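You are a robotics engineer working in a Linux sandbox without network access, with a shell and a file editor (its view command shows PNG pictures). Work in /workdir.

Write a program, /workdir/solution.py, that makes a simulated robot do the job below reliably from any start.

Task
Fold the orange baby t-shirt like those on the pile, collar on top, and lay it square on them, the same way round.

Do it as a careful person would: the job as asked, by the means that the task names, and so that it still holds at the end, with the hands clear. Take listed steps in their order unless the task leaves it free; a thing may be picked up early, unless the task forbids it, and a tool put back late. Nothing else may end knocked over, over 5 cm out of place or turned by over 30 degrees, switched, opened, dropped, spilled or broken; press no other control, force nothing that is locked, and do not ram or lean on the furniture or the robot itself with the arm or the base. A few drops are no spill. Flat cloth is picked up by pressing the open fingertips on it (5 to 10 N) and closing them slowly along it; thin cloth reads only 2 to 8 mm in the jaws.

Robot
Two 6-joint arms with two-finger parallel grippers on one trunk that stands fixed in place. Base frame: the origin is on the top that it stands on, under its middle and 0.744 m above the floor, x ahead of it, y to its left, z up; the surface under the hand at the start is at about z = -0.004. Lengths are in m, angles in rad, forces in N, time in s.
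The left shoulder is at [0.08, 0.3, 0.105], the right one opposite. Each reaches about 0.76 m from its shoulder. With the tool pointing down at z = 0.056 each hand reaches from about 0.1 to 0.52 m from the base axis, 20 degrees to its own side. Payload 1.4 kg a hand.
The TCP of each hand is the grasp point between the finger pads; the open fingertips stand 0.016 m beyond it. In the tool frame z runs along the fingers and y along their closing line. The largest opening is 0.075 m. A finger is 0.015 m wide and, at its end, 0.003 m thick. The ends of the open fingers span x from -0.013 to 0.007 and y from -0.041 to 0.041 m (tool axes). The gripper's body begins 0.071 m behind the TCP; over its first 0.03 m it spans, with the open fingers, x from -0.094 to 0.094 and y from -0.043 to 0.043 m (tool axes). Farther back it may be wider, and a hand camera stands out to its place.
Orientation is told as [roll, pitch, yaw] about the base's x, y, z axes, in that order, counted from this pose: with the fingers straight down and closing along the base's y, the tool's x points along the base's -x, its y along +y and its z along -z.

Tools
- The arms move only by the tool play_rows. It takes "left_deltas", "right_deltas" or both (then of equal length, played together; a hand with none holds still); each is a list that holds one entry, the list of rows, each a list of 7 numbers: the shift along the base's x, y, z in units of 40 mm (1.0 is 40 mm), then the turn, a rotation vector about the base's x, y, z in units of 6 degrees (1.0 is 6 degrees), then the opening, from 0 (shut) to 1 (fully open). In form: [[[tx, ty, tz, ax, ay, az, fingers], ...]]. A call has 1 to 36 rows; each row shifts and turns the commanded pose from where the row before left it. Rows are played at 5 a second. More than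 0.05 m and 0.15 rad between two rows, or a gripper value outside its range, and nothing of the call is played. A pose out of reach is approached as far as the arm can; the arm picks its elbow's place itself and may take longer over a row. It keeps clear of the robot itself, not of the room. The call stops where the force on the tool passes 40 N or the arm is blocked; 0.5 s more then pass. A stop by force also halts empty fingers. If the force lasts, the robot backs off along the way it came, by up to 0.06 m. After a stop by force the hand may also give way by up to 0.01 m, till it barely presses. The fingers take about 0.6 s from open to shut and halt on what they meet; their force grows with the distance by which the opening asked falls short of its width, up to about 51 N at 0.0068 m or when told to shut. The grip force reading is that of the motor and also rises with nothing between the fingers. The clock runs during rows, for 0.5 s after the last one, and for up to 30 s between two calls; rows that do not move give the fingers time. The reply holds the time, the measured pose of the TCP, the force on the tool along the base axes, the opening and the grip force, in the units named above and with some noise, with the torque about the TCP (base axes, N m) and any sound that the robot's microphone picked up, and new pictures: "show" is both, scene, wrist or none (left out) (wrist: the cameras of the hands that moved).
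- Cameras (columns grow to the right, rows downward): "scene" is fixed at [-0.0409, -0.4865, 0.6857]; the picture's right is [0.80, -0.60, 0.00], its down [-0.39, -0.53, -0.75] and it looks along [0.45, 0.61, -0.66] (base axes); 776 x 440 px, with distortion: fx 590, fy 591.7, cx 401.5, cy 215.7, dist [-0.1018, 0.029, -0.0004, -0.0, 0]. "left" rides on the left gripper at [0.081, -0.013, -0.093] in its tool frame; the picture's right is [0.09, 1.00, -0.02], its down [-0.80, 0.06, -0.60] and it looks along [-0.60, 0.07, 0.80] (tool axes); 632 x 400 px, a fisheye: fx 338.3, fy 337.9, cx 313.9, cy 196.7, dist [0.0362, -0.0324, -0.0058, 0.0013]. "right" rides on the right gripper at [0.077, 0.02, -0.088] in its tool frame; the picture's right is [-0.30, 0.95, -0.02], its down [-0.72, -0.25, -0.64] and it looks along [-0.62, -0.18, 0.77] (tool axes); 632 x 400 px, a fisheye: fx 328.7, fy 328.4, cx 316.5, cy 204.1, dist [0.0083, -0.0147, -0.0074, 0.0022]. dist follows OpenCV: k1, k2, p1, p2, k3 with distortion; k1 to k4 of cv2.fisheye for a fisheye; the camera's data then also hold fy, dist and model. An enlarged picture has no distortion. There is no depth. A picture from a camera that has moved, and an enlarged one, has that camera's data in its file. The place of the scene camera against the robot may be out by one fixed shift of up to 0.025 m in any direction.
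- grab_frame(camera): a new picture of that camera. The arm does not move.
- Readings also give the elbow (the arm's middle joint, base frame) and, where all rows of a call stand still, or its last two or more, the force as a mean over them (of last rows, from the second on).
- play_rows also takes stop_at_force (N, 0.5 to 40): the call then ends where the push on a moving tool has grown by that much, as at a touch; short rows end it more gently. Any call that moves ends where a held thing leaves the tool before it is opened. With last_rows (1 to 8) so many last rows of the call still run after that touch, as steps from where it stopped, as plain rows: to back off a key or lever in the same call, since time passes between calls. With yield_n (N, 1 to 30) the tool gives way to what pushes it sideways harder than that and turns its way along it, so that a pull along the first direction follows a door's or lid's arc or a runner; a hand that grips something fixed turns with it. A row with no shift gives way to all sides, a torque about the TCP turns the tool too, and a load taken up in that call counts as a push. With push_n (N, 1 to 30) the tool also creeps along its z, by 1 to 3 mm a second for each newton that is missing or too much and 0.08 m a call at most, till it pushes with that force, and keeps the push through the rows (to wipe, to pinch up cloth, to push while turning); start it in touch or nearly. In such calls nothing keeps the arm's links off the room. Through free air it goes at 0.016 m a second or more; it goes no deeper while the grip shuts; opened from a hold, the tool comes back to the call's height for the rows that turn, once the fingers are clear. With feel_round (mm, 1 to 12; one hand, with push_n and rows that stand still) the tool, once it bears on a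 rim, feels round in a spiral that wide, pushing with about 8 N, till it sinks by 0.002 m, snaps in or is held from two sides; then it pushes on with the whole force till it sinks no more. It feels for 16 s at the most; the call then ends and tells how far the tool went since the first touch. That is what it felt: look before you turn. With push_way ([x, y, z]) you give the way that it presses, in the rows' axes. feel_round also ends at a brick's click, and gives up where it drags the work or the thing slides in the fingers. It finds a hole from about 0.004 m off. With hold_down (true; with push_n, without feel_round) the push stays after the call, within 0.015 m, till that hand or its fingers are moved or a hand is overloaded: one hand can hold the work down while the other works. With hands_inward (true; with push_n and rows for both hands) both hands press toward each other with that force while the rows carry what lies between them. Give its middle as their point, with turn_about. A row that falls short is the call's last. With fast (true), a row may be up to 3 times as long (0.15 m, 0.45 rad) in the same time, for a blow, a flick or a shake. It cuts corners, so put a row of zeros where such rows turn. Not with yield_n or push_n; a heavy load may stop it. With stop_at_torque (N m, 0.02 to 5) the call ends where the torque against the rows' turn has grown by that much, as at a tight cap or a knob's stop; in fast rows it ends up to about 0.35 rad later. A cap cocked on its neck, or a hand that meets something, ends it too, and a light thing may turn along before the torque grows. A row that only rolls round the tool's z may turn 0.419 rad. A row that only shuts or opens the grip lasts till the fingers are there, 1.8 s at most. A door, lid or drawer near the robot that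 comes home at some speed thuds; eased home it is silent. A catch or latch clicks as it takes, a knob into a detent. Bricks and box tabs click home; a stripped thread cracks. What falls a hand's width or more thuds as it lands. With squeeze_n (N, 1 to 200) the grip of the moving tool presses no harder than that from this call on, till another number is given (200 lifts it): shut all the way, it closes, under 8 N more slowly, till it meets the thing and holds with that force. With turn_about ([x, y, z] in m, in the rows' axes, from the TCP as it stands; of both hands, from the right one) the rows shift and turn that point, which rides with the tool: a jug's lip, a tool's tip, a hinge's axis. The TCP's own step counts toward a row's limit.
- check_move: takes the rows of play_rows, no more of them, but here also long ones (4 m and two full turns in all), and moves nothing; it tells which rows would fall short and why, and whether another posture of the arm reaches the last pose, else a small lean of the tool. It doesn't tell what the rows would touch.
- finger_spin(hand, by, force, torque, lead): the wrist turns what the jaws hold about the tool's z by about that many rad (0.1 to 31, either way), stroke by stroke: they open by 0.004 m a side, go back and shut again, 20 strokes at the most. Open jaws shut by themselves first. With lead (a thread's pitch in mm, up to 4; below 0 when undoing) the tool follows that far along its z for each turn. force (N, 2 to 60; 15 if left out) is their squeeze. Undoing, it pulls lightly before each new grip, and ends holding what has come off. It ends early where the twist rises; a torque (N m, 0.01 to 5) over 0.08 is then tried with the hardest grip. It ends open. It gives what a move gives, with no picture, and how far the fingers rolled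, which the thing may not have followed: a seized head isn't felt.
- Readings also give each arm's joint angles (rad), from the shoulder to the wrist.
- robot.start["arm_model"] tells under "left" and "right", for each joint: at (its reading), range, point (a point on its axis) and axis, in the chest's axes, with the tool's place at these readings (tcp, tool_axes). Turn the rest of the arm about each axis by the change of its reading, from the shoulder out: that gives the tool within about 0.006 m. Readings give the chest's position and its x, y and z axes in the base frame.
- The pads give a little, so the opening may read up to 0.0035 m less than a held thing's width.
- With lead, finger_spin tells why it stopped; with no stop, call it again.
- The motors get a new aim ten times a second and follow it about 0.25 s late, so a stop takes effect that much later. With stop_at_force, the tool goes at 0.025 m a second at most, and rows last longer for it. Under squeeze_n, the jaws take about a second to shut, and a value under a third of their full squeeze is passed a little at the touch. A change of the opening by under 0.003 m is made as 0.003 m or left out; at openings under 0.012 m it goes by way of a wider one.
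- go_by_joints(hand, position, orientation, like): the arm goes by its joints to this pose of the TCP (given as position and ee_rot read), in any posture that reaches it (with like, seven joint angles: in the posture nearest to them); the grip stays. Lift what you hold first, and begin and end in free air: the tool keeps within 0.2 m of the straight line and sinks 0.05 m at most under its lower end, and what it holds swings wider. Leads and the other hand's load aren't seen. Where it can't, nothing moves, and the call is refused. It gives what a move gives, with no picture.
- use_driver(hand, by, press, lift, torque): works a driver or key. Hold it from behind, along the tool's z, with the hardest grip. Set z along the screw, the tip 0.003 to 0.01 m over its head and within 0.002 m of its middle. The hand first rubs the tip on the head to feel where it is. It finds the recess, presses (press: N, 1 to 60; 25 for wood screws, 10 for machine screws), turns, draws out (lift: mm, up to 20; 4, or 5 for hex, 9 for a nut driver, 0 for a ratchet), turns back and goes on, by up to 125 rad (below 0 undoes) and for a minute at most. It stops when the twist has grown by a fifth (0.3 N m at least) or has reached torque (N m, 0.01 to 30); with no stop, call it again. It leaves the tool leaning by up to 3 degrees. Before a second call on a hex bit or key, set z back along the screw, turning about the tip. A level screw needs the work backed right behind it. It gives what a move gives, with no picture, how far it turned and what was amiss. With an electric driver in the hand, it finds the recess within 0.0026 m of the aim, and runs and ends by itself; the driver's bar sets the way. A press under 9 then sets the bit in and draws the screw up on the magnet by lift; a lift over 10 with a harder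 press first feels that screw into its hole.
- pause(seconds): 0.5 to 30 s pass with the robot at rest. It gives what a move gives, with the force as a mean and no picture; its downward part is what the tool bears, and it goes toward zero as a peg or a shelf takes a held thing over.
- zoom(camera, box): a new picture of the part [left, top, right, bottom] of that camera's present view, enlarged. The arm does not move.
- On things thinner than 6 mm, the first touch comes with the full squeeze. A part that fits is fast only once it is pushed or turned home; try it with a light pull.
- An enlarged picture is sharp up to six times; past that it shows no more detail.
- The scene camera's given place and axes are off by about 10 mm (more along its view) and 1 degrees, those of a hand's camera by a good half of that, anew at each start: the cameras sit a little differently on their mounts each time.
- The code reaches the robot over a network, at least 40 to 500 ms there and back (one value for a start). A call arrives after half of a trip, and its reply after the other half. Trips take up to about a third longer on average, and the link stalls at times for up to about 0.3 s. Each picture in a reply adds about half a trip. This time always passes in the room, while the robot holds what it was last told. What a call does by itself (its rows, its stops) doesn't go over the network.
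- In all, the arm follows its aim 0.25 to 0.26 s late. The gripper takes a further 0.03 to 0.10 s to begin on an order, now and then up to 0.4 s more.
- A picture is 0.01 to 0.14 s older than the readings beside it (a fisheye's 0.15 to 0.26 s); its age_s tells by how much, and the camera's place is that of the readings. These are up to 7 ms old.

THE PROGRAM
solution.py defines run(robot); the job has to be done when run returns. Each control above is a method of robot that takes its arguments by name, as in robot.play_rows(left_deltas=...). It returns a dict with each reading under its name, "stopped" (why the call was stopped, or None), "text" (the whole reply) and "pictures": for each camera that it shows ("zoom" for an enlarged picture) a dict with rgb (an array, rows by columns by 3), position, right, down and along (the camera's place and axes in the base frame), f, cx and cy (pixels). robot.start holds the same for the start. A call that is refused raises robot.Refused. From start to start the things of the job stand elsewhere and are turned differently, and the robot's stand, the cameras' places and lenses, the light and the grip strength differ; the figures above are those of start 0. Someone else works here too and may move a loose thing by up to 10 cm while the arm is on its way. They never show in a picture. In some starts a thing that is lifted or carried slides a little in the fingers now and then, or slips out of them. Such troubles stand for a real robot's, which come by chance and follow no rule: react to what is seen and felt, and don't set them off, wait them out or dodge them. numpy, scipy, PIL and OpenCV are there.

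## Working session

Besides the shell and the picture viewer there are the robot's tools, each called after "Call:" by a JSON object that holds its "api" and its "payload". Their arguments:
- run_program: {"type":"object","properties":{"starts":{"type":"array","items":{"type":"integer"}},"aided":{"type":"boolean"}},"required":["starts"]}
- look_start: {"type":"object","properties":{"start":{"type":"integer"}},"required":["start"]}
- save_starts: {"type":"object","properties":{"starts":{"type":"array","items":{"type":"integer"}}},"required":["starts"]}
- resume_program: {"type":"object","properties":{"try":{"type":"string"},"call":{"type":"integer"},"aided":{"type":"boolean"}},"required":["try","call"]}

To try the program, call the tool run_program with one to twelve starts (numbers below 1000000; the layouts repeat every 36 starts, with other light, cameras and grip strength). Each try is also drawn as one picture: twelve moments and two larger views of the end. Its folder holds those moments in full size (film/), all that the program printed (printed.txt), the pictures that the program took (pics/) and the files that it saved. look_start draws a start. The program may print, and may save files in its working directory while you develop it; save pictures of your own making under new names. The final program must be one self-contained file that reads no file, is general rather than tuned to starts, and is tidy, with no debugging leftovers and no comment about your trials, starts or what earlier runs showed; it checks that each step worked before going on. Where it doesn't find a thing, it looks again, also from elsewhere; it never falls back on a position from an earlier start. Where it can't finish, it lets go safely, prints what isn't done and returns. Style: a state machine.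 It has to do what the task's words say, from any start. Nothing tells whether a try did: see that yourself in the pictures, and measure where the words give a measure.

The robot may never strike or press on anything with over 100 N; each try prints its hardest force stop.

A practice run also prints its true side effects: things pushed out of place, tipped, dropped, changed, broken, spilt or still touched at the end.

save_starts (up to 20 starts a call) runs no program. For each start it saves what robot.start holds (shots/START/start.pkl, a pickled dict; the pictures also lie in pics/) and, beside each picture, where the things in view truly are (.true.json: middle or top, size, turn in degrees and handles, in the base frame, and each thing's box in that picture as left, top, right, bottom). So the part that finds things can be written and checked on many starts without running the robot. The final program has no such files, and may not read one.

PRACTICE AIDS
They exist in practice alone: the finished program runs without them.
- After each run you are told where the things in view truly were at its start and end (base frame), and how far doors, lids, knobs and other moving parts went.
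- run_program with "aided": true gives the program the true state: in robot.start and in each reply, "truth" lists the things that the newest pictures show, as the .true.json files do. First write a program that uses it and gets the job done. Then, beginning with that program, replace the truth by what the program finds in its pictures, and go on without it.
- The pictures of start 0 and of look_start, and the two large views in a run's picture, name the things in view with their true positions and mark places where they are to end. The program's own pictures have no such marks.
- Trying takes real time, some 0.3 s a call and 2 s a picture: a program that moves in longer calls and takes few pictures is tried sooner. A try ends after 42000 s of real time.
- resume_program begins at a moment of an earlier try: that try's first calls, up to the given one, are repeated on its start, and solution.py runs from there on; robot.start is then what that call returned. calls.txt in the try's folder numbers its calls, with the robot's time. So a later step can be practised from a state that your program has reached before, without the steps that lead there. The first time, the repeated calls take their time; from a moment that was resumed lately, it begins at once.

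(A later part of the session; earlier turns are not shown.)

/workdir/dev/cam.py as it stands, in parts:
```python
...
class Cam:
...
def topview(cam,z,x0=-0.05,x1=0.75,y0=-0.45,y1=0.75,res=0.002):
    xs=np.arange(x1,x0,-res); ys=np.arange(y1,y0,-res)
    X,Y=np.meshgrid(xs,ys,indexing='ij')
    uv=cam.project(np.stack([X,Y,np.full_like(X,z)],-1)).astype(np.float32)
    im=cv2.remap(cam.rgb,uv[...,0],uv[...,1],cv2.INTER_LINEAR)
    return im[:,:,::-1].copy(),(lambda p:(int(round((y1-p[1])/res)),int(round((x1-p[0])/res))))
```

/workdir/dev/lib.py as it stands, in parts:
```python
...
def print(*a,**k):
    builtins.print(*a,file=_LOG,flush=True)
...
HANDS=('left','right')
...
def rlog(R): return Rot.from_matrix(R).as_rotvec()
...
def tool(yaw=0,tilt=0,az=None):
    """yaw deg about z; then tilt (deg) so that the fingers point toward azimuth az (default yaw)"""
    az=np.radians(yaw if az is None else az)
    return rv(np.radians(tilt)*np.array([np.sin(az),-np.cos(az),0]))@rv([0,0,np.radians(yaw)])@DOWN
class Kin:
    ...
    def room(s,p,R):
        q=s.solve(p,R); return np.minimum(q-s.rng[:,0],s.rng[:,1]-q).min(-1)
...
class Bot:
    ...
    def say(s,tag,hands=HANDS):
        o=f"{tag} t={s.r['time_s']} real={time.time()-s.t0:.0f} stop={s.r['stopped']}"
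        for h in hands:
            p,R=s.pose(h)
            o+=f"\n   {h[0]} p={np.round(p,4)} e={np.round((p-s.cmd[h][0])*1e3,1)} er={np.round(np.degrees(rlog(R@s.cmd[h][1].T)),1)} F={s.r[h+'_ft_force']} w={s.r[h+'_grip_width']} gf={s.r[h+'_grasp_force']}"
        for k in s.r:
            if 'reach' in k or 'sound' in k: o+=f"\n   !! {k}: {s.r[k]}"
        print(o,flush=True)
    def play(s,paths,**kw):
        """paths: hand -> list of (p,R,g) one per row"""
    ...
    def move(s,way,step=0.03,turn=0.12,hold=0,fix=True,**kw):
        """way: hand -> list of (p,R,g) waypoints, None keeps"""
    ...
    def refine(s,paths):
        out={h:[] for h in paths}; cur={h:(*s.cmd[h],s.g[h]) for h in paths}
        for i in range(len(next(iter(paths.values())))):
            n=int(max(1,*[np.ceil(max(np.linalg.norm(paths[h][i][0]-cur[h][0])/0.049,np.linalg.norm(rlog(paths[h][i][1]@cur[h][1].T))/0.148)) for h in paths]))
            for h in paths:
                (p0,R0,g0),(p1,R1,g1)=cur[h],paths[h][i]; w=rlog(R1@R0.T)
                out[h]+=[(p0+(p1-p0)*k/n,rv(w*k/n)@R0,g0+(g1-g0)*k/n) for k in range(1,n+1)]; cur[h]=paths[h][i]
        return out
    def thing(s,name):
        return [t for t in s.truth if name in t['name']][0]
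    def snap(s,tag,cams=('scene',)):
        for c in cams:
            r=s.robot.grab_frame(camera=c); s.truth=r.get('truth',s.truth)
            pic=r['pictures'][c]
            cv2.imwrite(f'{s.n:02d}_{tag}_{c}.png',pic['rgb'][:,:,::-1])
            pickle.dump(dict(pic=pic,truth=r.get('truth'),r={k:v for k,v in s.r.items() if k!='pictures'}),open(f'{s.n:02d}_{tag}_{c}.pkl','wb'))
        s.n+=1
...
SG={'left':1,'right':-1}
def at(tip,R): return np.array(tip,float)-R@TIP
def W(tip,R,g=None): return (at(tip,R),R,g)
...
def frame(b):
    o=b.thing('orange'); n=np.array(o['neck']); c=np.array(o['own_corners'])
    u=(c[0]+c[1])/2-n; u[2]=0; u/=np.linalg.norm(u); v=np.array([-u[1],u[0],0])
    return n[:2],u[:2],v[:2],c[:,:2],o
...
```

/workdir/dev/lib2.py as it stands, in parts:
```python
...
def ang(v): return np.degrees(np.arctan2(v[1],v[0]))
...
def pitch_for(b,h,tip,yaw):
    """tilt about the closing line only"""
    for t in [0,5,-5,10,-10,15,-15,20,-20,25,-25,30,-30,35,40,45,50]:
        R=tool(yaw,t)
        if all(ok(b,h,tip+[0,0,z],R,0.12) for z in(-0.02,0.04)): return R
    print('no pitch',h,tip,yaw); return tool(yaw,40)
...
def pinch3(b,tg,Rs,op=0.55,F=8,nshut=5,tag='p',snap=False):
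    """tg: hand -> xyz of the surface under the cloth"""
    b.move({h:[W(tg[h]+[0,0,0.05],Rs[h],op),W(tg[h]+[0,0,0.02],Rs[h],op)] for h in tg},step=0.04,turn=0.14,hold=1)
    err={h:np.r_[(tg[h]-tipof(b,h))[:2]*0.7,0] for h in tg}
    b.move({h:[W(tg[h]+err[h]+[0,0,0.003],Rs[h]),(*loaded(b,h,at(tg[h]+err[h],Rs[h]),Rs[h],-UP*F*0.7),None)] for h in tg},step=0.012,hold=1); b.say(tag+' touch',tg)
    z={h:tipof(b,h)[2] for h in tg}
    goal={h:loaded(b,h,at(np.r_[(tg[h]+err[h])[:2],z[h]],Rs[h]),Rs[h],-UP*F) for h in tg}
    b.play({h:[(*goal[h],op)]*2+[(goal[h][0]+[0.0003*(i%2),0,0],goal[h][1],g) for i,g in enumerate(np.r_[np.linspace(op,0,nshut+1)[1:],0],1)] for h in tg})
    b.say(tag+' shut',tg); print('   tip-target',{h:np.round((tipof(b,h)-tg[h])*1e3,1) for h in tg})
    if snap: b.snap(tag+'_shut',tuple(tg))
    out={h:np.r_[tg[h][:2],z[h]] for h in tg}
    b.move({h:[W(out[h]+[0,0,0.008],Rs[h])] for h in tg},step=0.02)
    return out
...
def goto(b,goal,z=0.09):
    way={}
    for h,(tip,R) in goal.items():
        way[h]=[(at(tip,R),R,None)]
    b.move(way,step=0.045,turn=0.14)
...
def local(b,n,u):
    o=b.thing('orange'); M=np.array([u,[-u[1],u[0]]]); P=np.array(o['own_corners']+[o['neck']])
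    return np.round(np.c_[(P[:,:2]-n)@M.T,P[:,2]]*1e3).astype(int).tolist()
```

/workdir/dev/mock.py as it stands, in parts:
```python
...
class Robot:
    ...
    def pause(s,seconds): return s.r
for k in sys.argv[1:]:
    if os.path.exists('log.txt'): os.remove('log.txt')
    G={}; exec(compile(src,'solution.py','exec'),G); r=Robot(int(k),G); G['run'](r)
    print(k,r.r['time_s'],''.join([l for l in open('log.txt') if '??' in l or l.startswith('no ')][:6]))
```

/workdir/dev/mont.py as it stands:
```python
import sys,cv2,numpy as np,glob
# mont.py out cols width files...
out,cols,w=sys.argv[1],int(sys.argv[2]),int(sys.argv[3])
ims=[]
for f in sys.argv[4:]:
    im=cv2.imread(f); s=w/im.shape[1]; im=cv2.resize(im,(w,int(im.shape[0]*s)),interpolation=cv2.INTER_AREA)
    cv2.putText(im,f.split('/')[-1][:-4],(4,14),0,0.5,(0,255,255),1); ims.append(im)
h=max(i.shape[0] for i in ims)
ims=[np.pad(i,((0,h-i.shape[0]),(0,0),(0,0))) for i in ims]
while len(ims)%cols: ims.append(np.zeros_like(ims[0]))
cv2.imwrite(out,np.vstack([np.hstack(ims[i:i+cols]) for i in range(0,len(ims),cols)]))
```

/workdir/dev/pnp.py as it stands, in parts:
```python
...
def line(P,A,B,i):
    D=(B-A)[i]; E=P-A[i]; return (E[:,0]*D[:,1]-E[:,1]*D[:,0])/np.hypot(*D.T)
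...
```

View /workdir/dev/m.png

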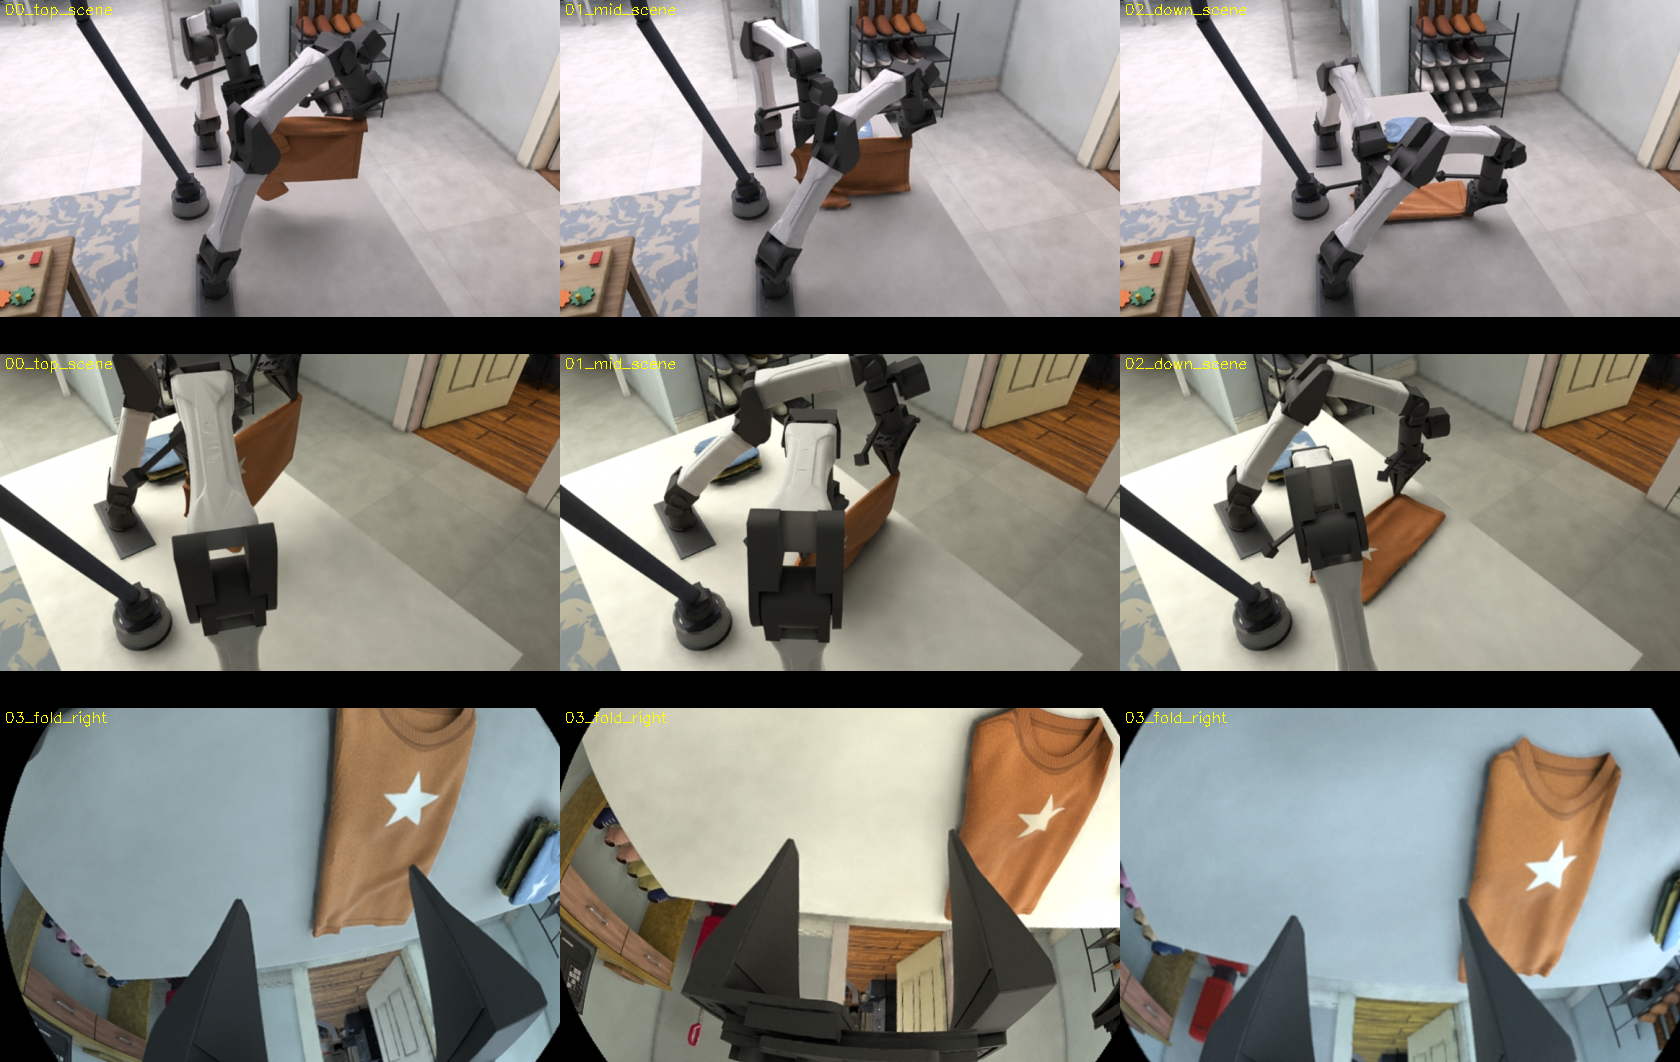

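```bash
cd /workdir; python - <<'E'
s=open('dev/lib2.py').read()
s=s.replace("    b.play({h:[(*goal[h],op)]*2+[(goal[h][0]+[0.0003*(i%2),0,0],goal[h][1],g) for i,g in enumerate(np.r_[np.linspace(op,0,nshut+1)[1:],0],1)] for h in tg})",
"    b.play(b.refine({h:[(*goal[h],op)]*2+[(goal[h][0]+[0.0003*(i%2),0,0],goal[h][1],g) for i,g in enumerate(np.r_[np.linspace(op,0,nshut+1)[1:],0],1)] for h in tg}))")
s+='''
def start_no():
    try: return int(os.getcwd().split('start')[-1])
    except ValueError: return int(os.environ['START'])
def run(robot):
    try: main(robot)
    except Exception:
        import traceback; print('?? '+traceback.format_exc())
def via(b,tips,Rs,step=0.02,hold=0,g=None):
    """tips: hand -> list of points; Rs: hand -> R or list of R"""
    return b.move({h:[W(p,Rs[h][i] if isinstance(Rs[h],list) else Rs[h],g) for i,p in enumerate(tips[h])] for h in tips},step=step,turn=0.12,hold=hold)
def letgo(b,hs,out,op=0.2):
    b.play({h:[(b.cmd[h][0]+[0,0,0.0005*i],b.cmd[h][1],op) for i in(1,2,3)] for h in hs})
    b.move({h:[(b.cmd[h][0]+out[h]+[0,0,0.008],None,None),(b.cmd[h][0]+out[h]*1.3+[0,0,0.06],None,None)] for h in hs},step=0.02)
def view(b,h,c,tag,yaw=0,z=0.0,d=0.03):
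    tip=np.r_[np.array(c)[:2]+d*np.array([np.cos(np.radians(yaw)),np.sin(np.radians(yaw))]),0.135+z]
    b.move({h:[W(tip,tool(yaw),1)]},step=0.045,turn=0.14,hold=1); b.snap(tag,(h,))
'''
open('dev/lib2.py','w').write(s)
s=open('dev/mock.py').read()
s=s.replace("for k in sys.argv[1:]:\n","for k in sys.argv[1:]:\n    os.environ['START']=k\n").replace("Robot(int(k),G)","Robot(int(k)%36,G)").replace("l.startswith('no ')]","l.startswith('no ') or 'Error' in l or 'line' in l]")
open('dev/mock.py','w').write(s)
E
cat > dev/e6.py <<'E'
def zfold(b,n,u,zt,ext=0.09):
    v=np.array([-u[1],u[0]]); yaw=ang(u)
    X=lambda s,t,z=0: np.r_[n+s*u+t*v,zt+z]
    sg=1 if n[1]<0.01 else -1
    far='left' if sg>0 else 'right'; near='left' if far=='right' else 'right'
    S={near:0.024,far:0.328}
    tg={h:X(S[h],sg*0.08) for h in S}; Rs={h:pitch_for(b,h,tg[h],yaw) for h in S}
    goto(b,{h:(tg[h]+[0,0,0.06],Rs[h]) for h in S})
    pinch3(b,tg,Rs,tag='side'); S[far]+=0.004; S[near]-=0.004
    t0=-n[1]
    path=lambda pts,**k: via(b,{h:[X(S[h],t,z) for t,z in pts] for h in S},Rs,**k)
    path([(sg*0.03,0.15),(t0+sg*0.04,0.31)],hold=2,step=0.025)
    path([(t0+sg*0.04,0.285),(t0-sg*0.085,0.155),(t0-sg*0.04,0.125),(t0+sg*0.04,0.04),(t0+sg*ext,0.012)]); b.say('down')
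    letgo(b,HANDS,{h:np.r_[sg*v*0.02,0] for h in HANDS})
def aside(b,h): b.move({h:[W([0.27,0.24*SG[h],0.13],tool(0,10),0.55)]},step=0.045,turn=0.14)
def main(robot):
    b=Bot(robot); k=start_no()//36%12
    H,C=[('mid','collar'),('mid','fold'),('mid','corner'),('mid','deep'),('mid','side'),('top','collar'),('top','fold'),('top','corner'),('top','deep'),('top','side'),('none','mid'),('none','top')][k]; print(H,C)
    n,u,v,c,o=frame(b); zt=o['centre'][2]-0.002; yaw=ang(u); pile=b.thing('blue')
    zfold(b,n,u,zt)
    b.move({h:[W([0.27,0.24*SG[h],0.13],tool(0,10),0.55)] for h in HANDS},step=0.045,turn=0.14)
    b.snap('strip',('scene',)); print(local(b,n,u)); n=np.array(b.thing('orange')['neck'][:2])
    X=lambda s,t,z=0: np.r_[n+s*u+t*v,zt+z]
    path=lambda pts,T,Rs,**k: via(b,{h:[X(s,T*SG[h],z) for s,z in pts] for h in HANDS},Rs,**k)
    if H=='mid':
        Rs={h:tool(yaw-90*SG[h],32) for h in HANDS}; tg={h:X(0.172,0.062*SG[h]) for h in HANDS}
        goto(b,{h:(tg[h]+[0,0.02*SG[h],0.07],Rs[h]) for h in HANDS}); pinch3(b,tg,Rs,tag='half')
        path([(0.12,0.09),(0.03,0.185)],0.066,Rs,hold=2); b.say('top'); b.snap('hang')
        path([(0.15,0.05),(0.20,0.018)],0.066,Rs); b.say('down')
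        letgo(b,HANDS,{h:np.r_[u*0.02,0] for h in HANDS})
    if H=='top':
        Rs={h:tool(yaw) for h in HANDS}; tg={h:X(0.028,0.062*SG[h]) for h in HANDS}
        goto(b,{h:(tg[h]+[0,0.02*SG[h],0.07],Rs[h]) for h in HANDS}); pinch3(b,tg,Rs,op=0.4,tag='half')
        path([(0.08,0.15),(0.10,0.345)],0.066,Rs,hold=2,step=0.025); b.say('top'); b.snap('hang')
        path([(0.10,0.315),(0.26,0.16),(0.20,0.125),(0.12,0.05),(0.10,0.02)],0.066,Rs); b.say('down')
        letgo(b,HANDS,{h:np.r_[-u*0.02,0] for h in HANDS})
    if H!='none':
        b.move({h:[W([0.27,0.24*SG[h],0.13],tool(0,10),0.55)] for h in HANDS},step=0.045,turn=0.14)
        b.snap('half',('scene',)); print(local(b,n,u)); n=np.array(b.thing('orange')['neck'][:2])
        view(b,'right',X(0.09,0),'packet',yaw); 
    b.move({'right':[W([0.22,-0.16,0.13],tool(60,35),1)]},step=0.045,turn=0.14)
    h='left'; a=np.radians(pile['yaw']-90); pu=np.array([np.cos(a),np.sin(a)]); pv=np.array([-pu[1],pu[0]]); pn=np.array(pile['centre'][:2])-0.083*pu; pz=pile['centre'][2]+0.01
    s0,t0,dy,op,(ds,dt),L={'collar':(0.022,0,0,0.55,(-1,0),0.16),'deep':(0.045,0,-90,0.8,(-1,0),0.14),'fold':(0.15,0,-90,0.6,(1,0),0.165),'corner':(0.028,0.056,-45,0.55,(-.7,.7),0.21),
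        'side':(0.085,0.058,0,0.6,(0,1),0.15),'mid':(0.172,0,-90,0.8,(1,0),0.17),'top':(0.035,0,0,0.6,(-1,0),0.31)}[C]
    R=tool(yaw+dy); R2=tool(np.degrees(a)+dy)
    goto(b,{h:(X(s0,t0,0.07),R)}); pinch3(b,{h:X(s0,t0)},{h:R},op=op,F=10,tag='carry')
    P=lambda d,z: np.r_[pn+(s0-d*ds)*pu+(t0-d*dt)*pv,pz+z]
    via(b,{h:[X(s0-0.3*L*ds,t0-0.3*L*dt,0.6*L),X(s0-0.5*L*ds,t0-0.5*L*dt,L+0.075)]},{h:R},hold=2); b.say('up',[h]); b.snap('up',('right','scene'))
    if C=='top':
        via(b,{h:[P(0,L+0.02)]},{h:R2},hold=2); via(b,{h:[P(0,L-0.01),P(0.16,0.15),P(0.10,0.12),P(0.02,0.05),P(0,0.02)]},{h:R2})
    else:
        via(b,{h:[P(L+0.02,L+0.02)]},{h:R2},hold=2); b.snap('over',('scene',)); via(b,{h:[P(L+0.01,L-0.02),P(0.03,0.04),P(-0.005,0.02)]},{h:R2})
    b.say('laid',[h]); b.snap('laid',('scene',))
    letgo(b,[h],{h:np.r_[0.015*(ds*pu+dt*pv),0]},op=0.35)
    view(b,h,pn+0.085*pu,'end',np.degrees(a),0.03); print(local(b,pn,pu))
    b.move({h:[W([0.25,0.1,0.16],tool(0,15),1)]},step=0.045,turn=0.14)
E
cat dev/lib.py dev/lib2.py dev/e6.py > solution.py; python dev/mock.py $(seq 32 36 428)
```

```text
32 72.4 
68 75.8 
104 73.8 
140 75.0 
176 70.2 
212 72.8 
248 76.2 
284 74.2 
320 75.4 
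356 70.6 
392 52.5 
428 53.3 
```

Call:
{"api": "run_program", "payload": {"starts": [32,68,104,140,176,212,248,284,320,356,392,428], "aided": true}}

```text
start 32: the program ran to its end; ended at 86 s after 43 calls; force stops 0; side effects: none; picture: runs/011_start32/film.png
truly, at the start (base frame, m): orange baby t-shirt middle [0.296, 0.015, -0.006], its own corners (two of the hem, then the upper outer ends) [[0.462, -0.139, -0.006], [0.491, 0.128, -0.003], [0.232, 0.232, -0.005], [0.185, -0.183, -0.005]], the middle of its top edge [0.136, 0.033, -0.006], 100% lying open; folded blue baby t-shirt middle [0.339, 0.296, 0.042], turned 82.0 degrees
truly, at the end (base frame, m): orange baby t-shirt middle [0.399, 0.286, 0.05], its own corners (two of the hem, then the upper outer ends) [[0.502, 0.222, -0.006], [0.456, 0.243, -0.006], [0.417, 0.268, 0.053], [0.345, 0.241, 0.053]], the middle of its top edge [0.254, 0.307, 0.064], 32% lying open; folded blue baby t-shirt middle [0.337, 0.296, 0.042], turned 82.0 degrees; folded yellow baby t-shirt middle [0.335, 0.301, 0.022], turned 83.0 degrees; folded green baby t-shirt middle [0.341, 0.306, 0.002], turned 80.0 degrees

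start 68: the program ran to its end; ended at 95 s after 43 calls; force stops 0; side effects: none; picture: runs/011_start68/film.png
truly, at the start (base frame, m): orange baby t-shirt middle [0.296, 0.015, -0.006], its own corners (two of the hem, then the upper outer ends) [[0.462, -0.139, -0.006], [0.491, 0.128, -0.003], [0.232, 0.232, -0.005], [0.185, -0.183, -0.005]], the middle of its top edge [0.136, 0.033, -0.006], 100% lying open; folded blue baby t-shirt middle [0.339, 0.296, 0.042], turned 82.0 degrees; folded yellow baby t-shirt middle [0.335, 0.301, 0.022], turned 83.0 degrees; folded green baby t-shirt middle [0.342, 0.306, 0.002], turned 80.0 degrees
truly, at the end (base frame, m): orange baby t-shirt middle [0.325, 0.276, 0.064], its own corners (two of the hem, then the upper outer ends) [[0.229, 0.254, 0.031], [0.282, 0.347, 0.056], [0.316, 0.346, 0.056], [0.263, 0.203, -0.007]], the middle of its top edge [0.252, 0.287, 0.081], 30% lying open; folded blue baby t-shirt middle [0.339, 0.296, 0.042], turned 82.0 degrees; folded yellow baby t-shirt middle [0.335, 0.301, 0.022], turned 83.0 degrees; folded green baby t-shirt middle [0.342, 0.306, 0.002], turned 80.0 degrees

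start 104: the program ran to its end; ended at 77 s after 43 calls; force stops 0; side effects: none; picture: runs/011_start104/film.png
truly, at the start (base frame, m): orange baby t-shirt middle [0.296, 0.015, -0.006], its own corners (two of the hem, then the upper outer ends) [[0.462, -0.139, -0.006], [0.491, 0.128, -0.003], [0.232, 0.232, -0.005], [0.185, -0.183, -0.005]], the middle of its top edge [0.136, 0.033, -0.006], 100% lying open; folded blue baby t-shirt middle [0.339, 0.296, 0.042], turned 82.0 degrees; folded yellow baby t-shirt middle [0.335, 0.301, 0.022], turned 83.0 degrees; folded green baby t-shirt middle [0.342, 0.306, 0.002], turned 80.0 degrees
truly, at the end (base frame, m): orange baby t-shirt middle [0.392, 0.204, 0.034], its own corners (two of the hem, then the upper outer ends) [[0.37, 0.145, 0.0], [0.375, 0.204, -0.006], [0.423, 0.262, 0.019], [0.382, 0.121, 0.019]], the middle of its top edge [0.297, 0.298, 0.054], 33% lying open; folded blue baby t-shirt middle [0.339, 0.297, 0.042], turned 81.0 degrees; folded yellow baby t-shirt middle [0.335, 0.301, 0.022], turned 83.0 degrees; folded green baby t-shirt middle [0.342, 0.306, 0.002], turned 80.0 degrees

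start 140: the program ran to its end; ended at 93 s after 43 calls; force stops 0; side effects: none; picture: runs/011_start140/film.png
truly, at the start (base frame, m): orange baby t-shirt middle [0.296, 0.015, -0.006], its own corners (two of the hem, then the upper outer ends) [[0.462, -0.139, -0.006], [0.491, 0.128, -0.003], [0.232, 0.232, -0.005], [0.185, -0.183, -0.005]], the middle of its top edge [0.136, 0.033, -0.006], 100% lying open; folded blue baby t-shirt middle [0.339, 0.296, 0.042], turned 82.0 degrees; folded yellow baby t-shirt middle [0.335, 0.301, 0.022], turned 83.0 degrees; folded green baby t-shirt middle [0.342, 0.306, 0.002], turned 80.0 degrees
truly, at the end (base frame, m): orange baby t-shirt middle [0.382, 0.266, 0.05], its own corners (two of the hem, then the upper outer ends) [[0.483, 0.155, -0.006], [0.415, 0.137, 0.001], [0.329, 0.237, 0.053], [0.318, 0.277, 0.059]], the middle of its top edge [0.275, 0.306, 0.065], 36% lying open; folded blue baby t-shirt middle [0.339, 0.297, 0.042], turned 81.0 degrees; folded yellow baby t-shirt middle [0.334, 0.302, 0.022], turned 82.0 degrees; folded green baby t-shirt middle [0.341, 0.307, 0.002], turned 80.0 degrees

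start 176: the program ran to its end; ended at 80 s after 43 calls; force stops 0; side effects: none; picture: runs/011_start176/film.png
truly, at the start (base frame, m): orange baby t-shirt middle [0.296, 0.015, -0.006], its own corners (two of the hem, then the upper outer ends) [[0.462, -0.139, -0.006], [0.491, 0.128, -0.003], [0.232, 0.232, -0.005], [0.185, -0.183, -0.005]], the middle of its top edge [0.136, 0.033, -0.006], 100% lying open; folded blue baby t-shirt middle [0.339, 0.296, 0.042], turned 82.0 degrees; folded yellow baby t-shirt middle [0.335, 0.301, 0.022], turned 83.0 degrees; folded green baby t-shirt middle [0.342, 0.306, 0.002], turned 80.0 degrees
truly, at the end (base frame, m): orange baby t-shirt middle [0.34, 0.3, 0.062], its own corners (two of the hem, then the upper outer ends) [[0.389, 0.313, 0.055], [0.284, 0.363, 0.054], [0.318, 0.282, 0.054], [0.336, 0.137, -0.002]], the middle of its top edge [0.26, 0.31, 0.065], 31% lying open; folded blue baby t-shirt middle [0.339, 0.296, 0.042], turned 82.0 degrees; folded yellow baby t-shirt middle [0.335, 0.301, 0.022], turned 83.0 degrees; folded green baby t-shirt middle [0.342, 0.306, 0.002], turned 80.0 degrees

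start 212: the program ran to its end; ended at 77 s after 43 calls; force stops 0; side effects: none; picture: runs/011_start212/film.png
truly, at the start (base frame, m): orange baby t-shirt middle [0.296, 0.015, -0.006], its own corners (two of the hem, then the upper outer ends) [[0.462, -0.139, -0.006], [0.491, 0.128, -0.003], [0.232, 0.232, -0.005], [0.185, -0.183, -0.005]], the middle of its top edge [0.136, 0.033, -0.006], 100% lying open; folded blue baby t-shirt middle [0.339, 0.296, 0.042], turned 82.0 degrees; folded yellow baby t-shirt middle [0.335, 0.301, 0.022], turned 83.0 degrees; folded green baby t-shirt middle [0.342, 0.306, 0.002], turned 80.0 degrees
truly, at the end (base frame, m): orange baby t-shirt middle [0.387, 0.282, 0.055], its own corners (two of the hem, then the upper outer ends) [[0.507, 0.221, -0.001], [0.501, 0.226, -0.006], [0.408, 0.255, 0.055], [0.312, 0.261, 0.062]], the middle of its top edge [0.255, 0.295, 0.07], 29% lying open; folded blue baby t-shirt middle [0.339, 0.296, 0.042], turned 81.0 degrees; folded yellow baby t-shirt middle [0.335, 0.301, 0.022], turned 83.0 degrees; folded green baby t-shirt middle [0.342, 0.306, 0.002], turned 80.0 degrees

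start 248: the program ran to its end; ended at 80 s after 43 calls; force stops 0; side effects: none; picture: runs/011_start248/film.png
truly, at the start (base frame, m): orange baby t-shirt middle [0.296, 0.015, -0.006], its own corners (two of the hem, then the upper outer ends) [[0.462, -0.139, -0.006], [0.491, 0.128, -0.003], [0.232, 0.232, -0.005], [0.185, -0.183, -0.005]], the middle of its top edge [0.136, 0.033, -0.006], 100% lying open; folded blue baby t-shirt middle [0.339, 0.296, 0.042], turned 82.0 degrees; folded yellow baby t-shirt middle [0.335, 0.301, 0.022], turned 83.0 degrees; folded green baby t-shirt middle [0.342, 0.306, 0.002], turned 80.0 degrees
truly, at the end (base frame, m): orange baby t-shirt middle [0.31, 0.321, 0.063], its own corners (two of the hem, then the upper outer ends) [[0.296, 0.277, 0.06], [0.253, 0.377, 0.0], [0.221, 0.284, -0.007], [0.299, 0.248, 0.063]], the middle of its top edge [0.253, 0.328, 0.074], 28% lying open; folded blue baby t-shirt middle [0.339, 0.296, 0.042], turned 82.0 degrees; folded yellow baby t-shirt middle [0.335, 0.301, 0.022], turned 83.0 degrees; folded green baby t-shirt middle [0.342, 0.306, 0.002], turned 80.0 degrees

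start 284: the program ran to its end; ended at 73 s after 43 calls; force stops 0; side effects: none; picture: runs/011_start284/film.png
truly, at the start (base frame, m): orange baby t-shirt middle [0.296, 0.015, -0.006], its own corners (two of the hem, then the upper outer ends) [[0.462, -0.139, -0.006], [0.491, 0.128, -0.003], [0.232, 0.232, -0.005], [0.185, -0.183, -0.005]], the middle of its top edge [0.136, 0.033, -0.006], 100% lying open; folded blue baby t-shirt middle [0.339, 0.296, 0.042], turned 82.0 degrees; folded yellow baby t-shirt middle [0.335, 0.301, 0.022], turned 83.0 degrees
truly, at the end (base frame, m): orange baby t-shirt middle [0.373, 0.234, 0.045], its own corners (two of the hem, then the upper outer ends) [[0.368, 0.11, -0.003], [0.483, 0.172, -0.006], [0.361, 0.171, -0.007], [0.311, 0.251, 0.077]], the middle of its top edge [0.303, 0.288, 0.054], 34% lying open; folded blue baby t-shirt middle [0.339, 0.296, 0.042], turned 81.0 degrees; folded yellow baby t-shirt middle [0.335, 0.301, 0.022], turned 83.0 degrees; folded green baby t-shirt middle [0.342, 0.306, 0.002], turned 80.0 degrees

start 320: the program ran to its end; ended at 74 s after 43 calls; force stops 0; side effects: none; picture: runs/011_start320/film.png
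truly, at the start (base frame, m): orange baby t-shirt middle [0.296, 0.015, -0.006], its own corners (two of the hem, then the upper outer ends) [[0.462, -0.139, -0.006], [0.491, 0.128, -0.003], [0.232, 0.232, -0.005], [0.185, -0.183, -0.005]], the middle of its top edge [0.136, 0.033, -0.006], 100% lying open; folded blue baby t-shirt middle [0.339, 0.296, 0.042], turned 82.0 degrees
truly, at the end (base frame, m): orange baby t-shirt middle [0.378, 0.281, 0.051], its own corners (two of the hem, then the upper outer ends) [[0.482, 0.183, -0.006], [0.433, 0.164, 0.0], [0.314, 0.236, 0.053], [0.302, 0.303, 0.068]], the middle of its top edge [0.27, 0.305, 0.068], 34% lying open; folded blue baby t-shirt middle [0.339, 0.296, 0.042], turned 82.0 degrees; folded yellow baby t-shirt middle [0.335, 0.301, 0.022], turned 83.0 degrees; folded green baby t-shirt middle [0.342, 0.306, 0.002], turned 80.0 degrees

start 356: the program ran to its end; ended at 66 s after 43 calls; force stops 0; side effects: none; picture: runs/011_start356/film.png
truly, at the start (base frame, m): orange baby t-shirt middle [0.296, 0.015, -0.006], its own corners (two of the hem, then the upper outer ends) [[0.462, -0.139, -0.006], [0.491, 0.128, -0.003], [0.232, 0.232, -0.005], [0.185, -0.183, -0.005]], the middle of its top edge [0.136, 0.033, -0.006], 100% lying open; folded blue baby t-shirt middle [0.339, 0.296, 0.042], turned 82.0 degrees
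truly, at the end (base frame, m): orange baby t-shirt middle [0.292, 0.043, 0.008], its own corners (two of the hem, then the upper outer ends) [[0.454, 0.008, 0.0], [0.469, -0.011, -0.006], [0.235, -0.025, -0.007], [0.213, 0.04, -0.003]], the middle of its top edge [0.147, 0.058, -0.006], 33% lying open; folded blue baby t-shirt middle [0.339, 0.296, 0.042], turned 82.0 degrees; folded yellow baby t-shirt middle [0.335, 0.301, 0.022], turned 83.0 degrees; folded green baby t-shirt middle [0.342, 0.306, 0.002], turned 80.0 degrees

start 392: the program ran to its end; ended at 53 s after 29 calls; force stops 0; side effects: none; picture: runs/011_start392/film.png
truly, at the start (base frame, m): orange baby t-shirt middle [0.296, 0.015, -0.006], its own corners (two of the hem, then the upper outer ends) [[0.462, -0.139, -0.006], [0.491, 0.128, -0.003], [0.232, 0.232, -0.005], [0.185, -0.183, -0.005]], the middle of its top edge [0.136, 0.033, -0.006], 100% lying open; folded blue baby t-shirt middle [0.339, 0.296, 0.042], turned 82.0 degrees; folded yellow baby t-shirt middle [0.335, 0.301, 0.022], turned 83.0 degrees; folded green baby t-shirt middle [0.342, 0.306, 0.002], turned 80.0 degrees
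truly, at the end (base frame, m): orange baby t-shirt middle [0.364, 0.31, 0.064], its own corners (two of the hem, then the upper outer ends) [[0.322, 0.253, 0.056], [0.265, 0.348, 0.055], [0.298, 0.4, 0.0], [0.318, 0.23, 0.064]], the middle of its top edge [0.276, 0.28, 0.064], 29% lying open; folded blue baby t-shirt middle [0.339, 0.296, 0.042], turned 82.0 degrees; folded yellow baby t-shirt middle [0.335, 0.301, 0.022], turned 83.0 degrees; folded green baby t-shirt middle [0.342, 0.306, 0.002], turned 80.0 degrees

start 428: the program ran to its end; ended at 67 s after 28 calls; force stops 0; side effects: none; picture: runs/011_start428/film.png
truly, at the start (base frame, m): orange baby t-shirt middle [0.296, 0.015, -0.006], its own corners (two of the hem, then the upper outer ends) [[0.462, -0.139, -0.006], [0.491, 0.128, -0.003], [0.232, 0.232, -0.005], [0.185, -0.183, -0.005]], the middle of its top edge [0.136, 0.033, -0.006], 100% lying open; folded blue baby t-shirt middle [0.339, 0.296, 0.042], turned 82.0 degrees; folded yellow baby t-shirt middle [0.335, 0.301, 0.022], turned 83.0 degrees; folded green baby t-shirt middle [0.342, 0.306, 0.002], turned 80.0 degrees
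truly, at the end (base frame, m): orange baby t-shirt middle [0.367, 0.299, 0.074], its own corners (two of the hem, then the upper outer ends) [[0.408, 0.221, 0.055], [0.355, 0.331, 0.054], [0.353, 0.273, 0.053], [0.328, 0.262, 0.071]], the middle of its top edge [0.277, 0.31, 0.054], 22% lying open; folded blue baby t-shirt middle [0.339, 0.296, 0.042], turned 82.0 degrees; folded yellow baby t-shirt middle [0.335, 0.301, 0.022], turned 83.0 degrees; folded green baby t-shirt middle [0.342, 0.306, 0.002], turned 80.0 degrees
```

```bash
cd /workdir; S="32 68 104 140 176 212 248 284 320 356 392 428"; for s in $S; do echo $s $(head -1 runs/011_start$s/log.txt) $(grep -A2 "shut" runs/011_start$s/log.txt | grep -o " w=[0-9.]*") $(grep -c '!!' runs/011_start$s/log.txt); done; grep -h '!!' runs/011_*/log.txt | cut -c1-150 | head
cat > dev/tv.py <<'E'
import sys,pickle; sys.path.insert(0,'/workdir/dev')
from cam import *
# tv.py cols z half-size files... : top views centred on the shirt
cols,z,half=int(sys.argv[1]),float(sys.argv[2]),float(sys.argv[3]); ims=[]
for f in sys.argv[4:]:
    d=pickle.load(open(f,'rb')); c=Cam(d['pic'])
    o=[t for t in (d.get('truth') or []) if 'orange' in t['name']]; m=o[0]['centre'] if o else d.get('c',[.3,0])
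    im,px=topview(c,z,m[0]-half,m[0]+half,m[1]-half,m[1]+half,2*half/(1500//cols)); im=im[:1500//cols,:1500//cols].copy()
    cv2.line(im,(5,im.shape[0]-5),(5+int(0.163/(2*half)*(1500//cols)),im.shape[0]-5),(255,255,0),2)
    cv2.putText(im,f.split('/')[-2].split('start')[-1]+' '+f.split('/')[-1][3:-4],(4,14),0,0.5,(0,255,255),1); ims.append(im)
while len(ims)%cols: ims.append(ims[0]*0)
cv2.imwrite('/workdir/dev/m.png',np.vstack([np.hstack(ims[i:i+cols]) for i in range(0,len(ims),cols)]))
E
sed -i "s/cv2.putText(im,f.split('\/')\[-1\]\[:-4\]/cv2.putText(im,(f.split('start')[-1].split('\/')[0]+' '+f.split('\/')[-1][:-4])/" dev/mont.py
python dev/tv.py 5 0.01 0.15 $(for s in 32 68 104 140 176 212 248 284 320 356; do ls runs/011_start$s/*packet_right.pkl; done); cp dev/m.png dev/m1.png;  python dev/tv.py 6 0.06 0.17 $(for s in $S; do ls runs/011_start$s/*end_left.pkl; done); python -c "
import cv2,numpy as np
cv2.imwrite('dev/m.png',np.vstack([cv2.imread('dev/m1.png'),cv2.imread('dev/m.png')]))"
```

```text
32 mid collar w=0.0027 w=0.0027 w=0.0 w=0.0 w=0.0074 1
68 mid fold w=0.0027 w=0.0022 w=0.0025 w=0.0 w=0.0083 1
104 mid corner w=0.0027 w=0.0032 w=0.0019 w=0.0 w=0.0 1
140 mid deep w=0.0026 w=0.0029 w=0.0 w=0.0 w=0.0061 1
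176 mid side w=0.0027 w=0.0027 w=0.0027 w=0.0 w=0.0078 1
212 top collar w=0.0027 w=0.0029 w=0.0296 w=0.0304 w=0.0078 5
248 top fold w=0.0028 w=0.0025 w=0.0305 w=0.0302 w=0.0034 5
284 top corner w=0.0026 w=0.0029 w=0.0304 w=0.0304 w=0.0023 6
320 top deep w=0.0027 w=0.0023 w=0.0302 w=0.03 w=0.0076 6
356 top side w=0.0027 w=0.0031 w=0.03 w=0.03 w=0.0 6
392 none mid w=0.0028 w=0.0031 w=0.0087 2
428 none top w=0.0029 w=0.0029 w=0.0026 1
   !! left hand out of reach, approached as far as the arm can: row 1 (row 1: the arm would meet the other arm; short by 0.016 m and 0.0 rad)
   !! right hand out of reach, approached as far as the arm can: row 15 (row 15: the arm can't take that pose from this posture; short by 0.006 m and 
   !! left hand out of reach, approached as far as the arm can: row 1 (row 1: the arm would meet the other arm; short by 0.014 m and 0.0 rad)
   !! right hand out of reach, approached as far as the arm can: row 16 (row 16: joint 4 at its end (1 is at the shoulder); short by 0.017 m and 0.035
   !! left hand out of reach, approached as far as the arm can: row 1 (row 1: the arm would meet the other arm; short by 0.045 m and 0.035 rad)
   !! right hand out of reach, approached as far as the arm can: row 1 (row 1: the arm would meet the other arm; short by 0.023 m and 0.035 rad)
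   !! right hand out of reach, approached as far as the arm can: row 1 (row 1: the arm would meet the other arm; short by 0.015 m and 0.0 rad)
   !! left hand out of reach, approached as far as the arm can: row 31 (row 31: the arm would meet the other arm; short by 0.007 m and 0.0 rad)
   !! right hand out of reach, approached as far as the arm can: row 16 (row 16: joint 4 at its end (1 is at the shoulder); short by 0.019 m and 0.035
   !! left hand out of reach, approached as far as the arm can: row 1 (row 1: the arm would meet the other arm; short by 0.045 m and 0.035 rad)
```

View /workdir/dev/m.png

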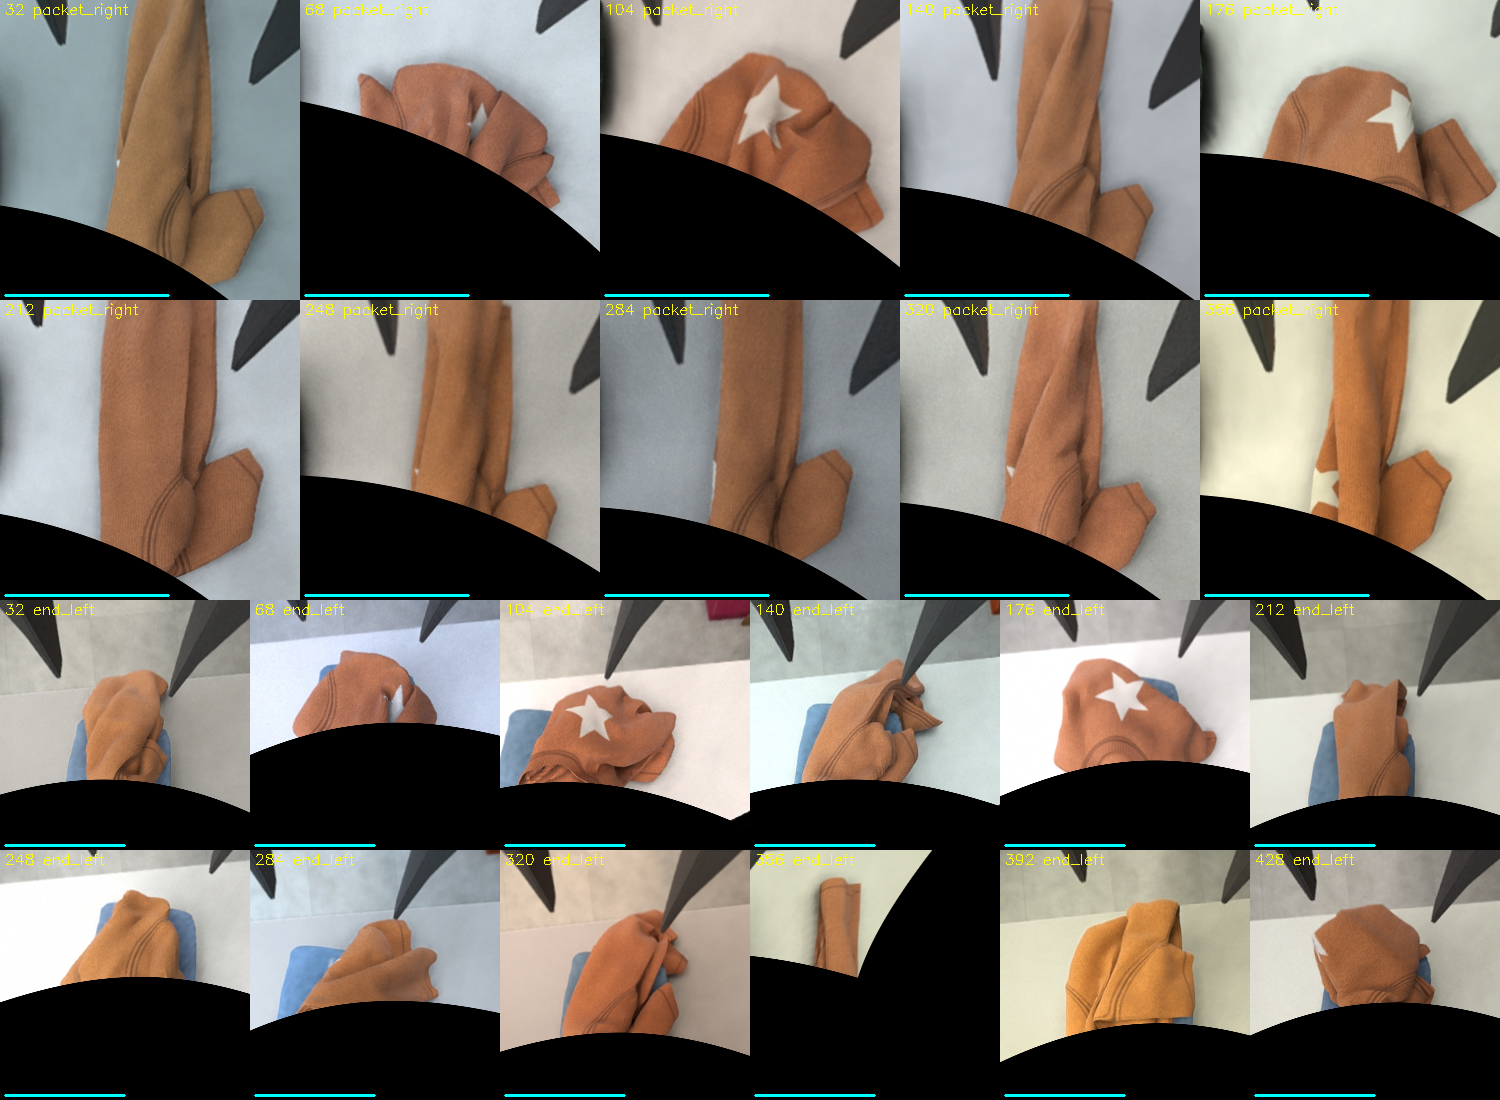

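```bash
cd /workdir; cat > dev/e7.py <<'E'
def main(robot):
    b=Bot(robot); rng=np.random.default_rng(start_no()); D=[]; t0=time.time()
    while len(D)<700 and time.time()-t0<330:
        c=np.r_[rng.uniform(0.12,0.42),rng.uniform(-0.1,0.1),rng.choice([0.03,rng.uniform(0.03,0.33)])]
        a=np.radians(rng.uniform(-15,195)); d=np.array([np.cos(a),np.sin(a),0]); solo=rng.random()<0.15
        P={}; good=True
        for h in HANDS:
            yaw=rng.choice([0,-90*SG[h],rng.uniform(-130,60)*SG[h]]); R=tool(yaw,rng.uniform(0,45),-SG[h]*rng.uniform(0,100))
            tips=[c+SG[h]*d*w/2 for w in np.arange(0.44,0.03,-0.012)]
            if solo: tips=[np.r_[0.3,0.3*SG[h],0.1]]*35 if SG[h]*d[0]>0 else [np.r_[0.26-0.007*i,c[1]*0.7,c[2]] for i in range(35)]
            if min(t[0] for t in tips[:20])<0.1 and not solo: good=False
            P[h]=[(at(t,R),R) for t in tips]
            if min(b.kin[h].room(*p) for p in P[h][:28])<0.02: good=False
        if not good: continue
        args={}
        for h in HANDS:
            p0,R0=b.cmd[h]; rows=[]
            for p,R in P[h]:
                rows.append([float(x) for x in np.r_[(p-p0)/0.04,rlog(R@R0.T)/np.radians(6),0.5]]); p0,R0=p,R
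            args[h+'_deltas']=[rows]
        try: r=robot.check_move(**args)
        except robot.Refused as e: r={'text':'REFUSED '+str(e)}
        D.append((P,r))
        if len(D)<4: print(r)
    pickle.dump(D,open('probe.pkl','wb')); print(len(D),time.time()-t0)
E
cat dev/lib.py dev/lib2.py dev/e7.py > solution.py; grep -A8 "^down" runs/011_start32/log.txt | head -9 | cut -c1-200; grep -h '!!' runs/011_start{32,212}/log.txt | cut -c1-250
```

```text
down t=17.7 real=177 stop=None
   l p=[0.1602 0.0772 0.1612] e=[0. 0. 0.] er=[0. 0. 0.] F=[1.8, -2.4, 1.6] w=0.0027 gf=45.8
   r p=[0.4558 0.0298 0.1755] e=[0. 0. 0.] er=[0. 0. 0.] F=[-2.0, -0.6, -0.5] w=0.0027 gf=50.6
   !! right hand out of reach, approached as far as the arm can: row 16 (row 16: joint 4 at its end (1 is at the shoulder); short by 0.017 m and 0.017 rad)
[[372, 19, -4], [353, 6, -6], [98, -49, -7], [107, 22, -3], [46, 31, 3]]
half touch t=30.0 real=207 stop=None
   l p=[0.3649 0.1182 0.0092] e=[13.   1.2 20. ] er=[-1.3 -4.6 -1.6] F=[0.3, -2.7, 6.1] w=0.0413 gf=0.0
   r p=[ 0.3433 -0.0385  0.0055] e=[15.2 13.3 20.1] er=[ 3.4 -2.4 -0.3] F=[-1.1, -2.1, 10.9] w=0.0413 gf=0.0
half shut t=32.9 real=224 stop=None
   !! right hand out of reach, approached as far as the arm can: row 16 (row 16: joint 4 at its end (1 is at the shoulder); short by 0.017 m and 0.017 rad)
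   !! right hand out of reach, approached as far as the arm can: row 16 (row 16: joint 4 at its end (1 is at the shoulder); short by 0.017 m and 0.035 rad)
   !! left hand out of reach, approached as far as the arm can: row 1 (row 1: the arm would meet the other arm; short by 0.045 m and 0.035 rad)
   !! right hand out of reach, approached as far as the arm can: row 1 (row 1: the arm would meet the other arm; short by 0.023 m and 0.035 rad)
   !! right hand out of reach, approached as far as the arm can: row 1 (row 1: the arm would meet the other arm; short by 0.015 m and 0.0 rad)
   !! left hand out of reach, approached as far as the arm can: row 31 (row 31: the arm would meet the other arm; short by 0.007 m and 0.0 rad)
```

Call:
{"api": "run_program", "payload": {"starts": [32,5,7]}}

```text
start 32: the program ran to its end; ended at 146 s after 700 calls; force stops 0; side effects: none; picture: runs/012_start32/film.png
truly, at the start (base frame, m): orange baby t-shirt middle [0.296, 0.015, -0.006], its own corners (two of the hem, then the upper outer ends) [[0.462, -0.139, -0.006], [0.491, 0.128, -0.003], [0.232, 0.232, -0.005], [0.185, -0.183, -0.005]], the middle of its top edge [0.136, 0.033, -0.006], 100% lying open; folded blue baby t-shirt middle [0.339, 0.296, 0.042], turned 82.0 degrees
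truly, at the end (base frame, m): orange baby t-shirt middle [0.296, 0.015, -0.006], its own corners (two of the hem, then the upper outer ends) [[0.462, -0.139, -0.006], [0.491, 0.128, -0.003], [0.232, 0.232, -0.005], [0.185, -0.183, -0.005]], the middle of its top edge [0.136, 0.033, -0.006], 100% lying open; folded blue baby t-shirt middle [0.339, 0.296, 0.042], turned 82.0 degrees

start 5: the program ran to its end; ended at 93 s after 700 calls; force stops 0; side effects: none; picture: runs/012_start5/film.png
truly, at the start (base frame, m): orange baby t-shirt middle [0.323, 0.02, -0.003], its own corners (two of the hem, then the upper outer ends) [[0.506, -0.113, -0.003], [0.503, 0.156, -0.001], [0.233, 0.229, -0.002], [0.237, -0.189, -0.002]], the middle of its top edge [0.162, 0.019, -0.003], 100% lying open; folded blue baby t-shirt middle [0.248, 0.405, 0.045], turned 122.0 degrees; folded yellow baby t-shirt middle [0.248, 0.399, 0.025], turned 123.0 degrees; folded green baby t-shirt middle [0.25, 0.406, 0.005], turned 120.0 degrees
truly, at the end (base frame, m): orange baby t-shirt middle [0.323, 0.02, -0.003], its own corners (two of the hem, then the upper outer ends) [[0.506, -0.113, -0.003], [0.503, 0.156, -0.001], [0.233, 0.229, -0.002], [0.237, -0.189, -0.002]], the middle of its top edge [0.162, 0.019, -0.003], 100% lying open; folded blue baby t-shirt middle [0.248, 0.405, 0.045], turned 122.0 degrees; folded yellow baby t-shirt middle [0.248, 0.399, 0.025], turned 123.0 degrees; folded green baby t-shirt middle [0.25, 0.406, 0.005], turned 120.0 degrees

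start 7: the program ran to its end; ended at 222 s after 700 calls; force stops 0; side effects: none; picture: runs/012_start7/film.png
truly, at the start (base frame, m): orange baby t-shirt middle [0.278, -0.045, 0.002], its own corners (two of the hem, then the upper outer ends) [[0.464, -0.174, 0.001], [0.456, 0.095, 0.004], [0.184, 0.161, 0.002], [0.197, -0.257, 0.003]], the middle of its top edge [0.117, -0.051, 0.001], 100% lying open; folded blue baby t-shirt middle [0.312, 0.329, 0.049], turned 128.0 degrees; folded yellow baby t-shirt middle [0.313, 0.325, 0.029], turned 129.0 degrees
truly, at the end (base frame, m): orange baby t-shirt middle [0.278, -0.045, 0.002], its own corners (two of the hem, then the upper outer ends) [[0.464, -0.174, 0.001], [0.456, 0.095, 0.004], [0.184, 0.161, 0.002], [0.197, -0.257, 0.003]], the middle of its top edge [0.117, -0.051, 0.001], 100% lying open; folded blue baby t-shirt middle [0.312, 0.329, 0.049], turned 128.0 degrees; folded yellow baby t-shirt middle [0.313, 0.325, 0.029], turned 129.0 degrees
```

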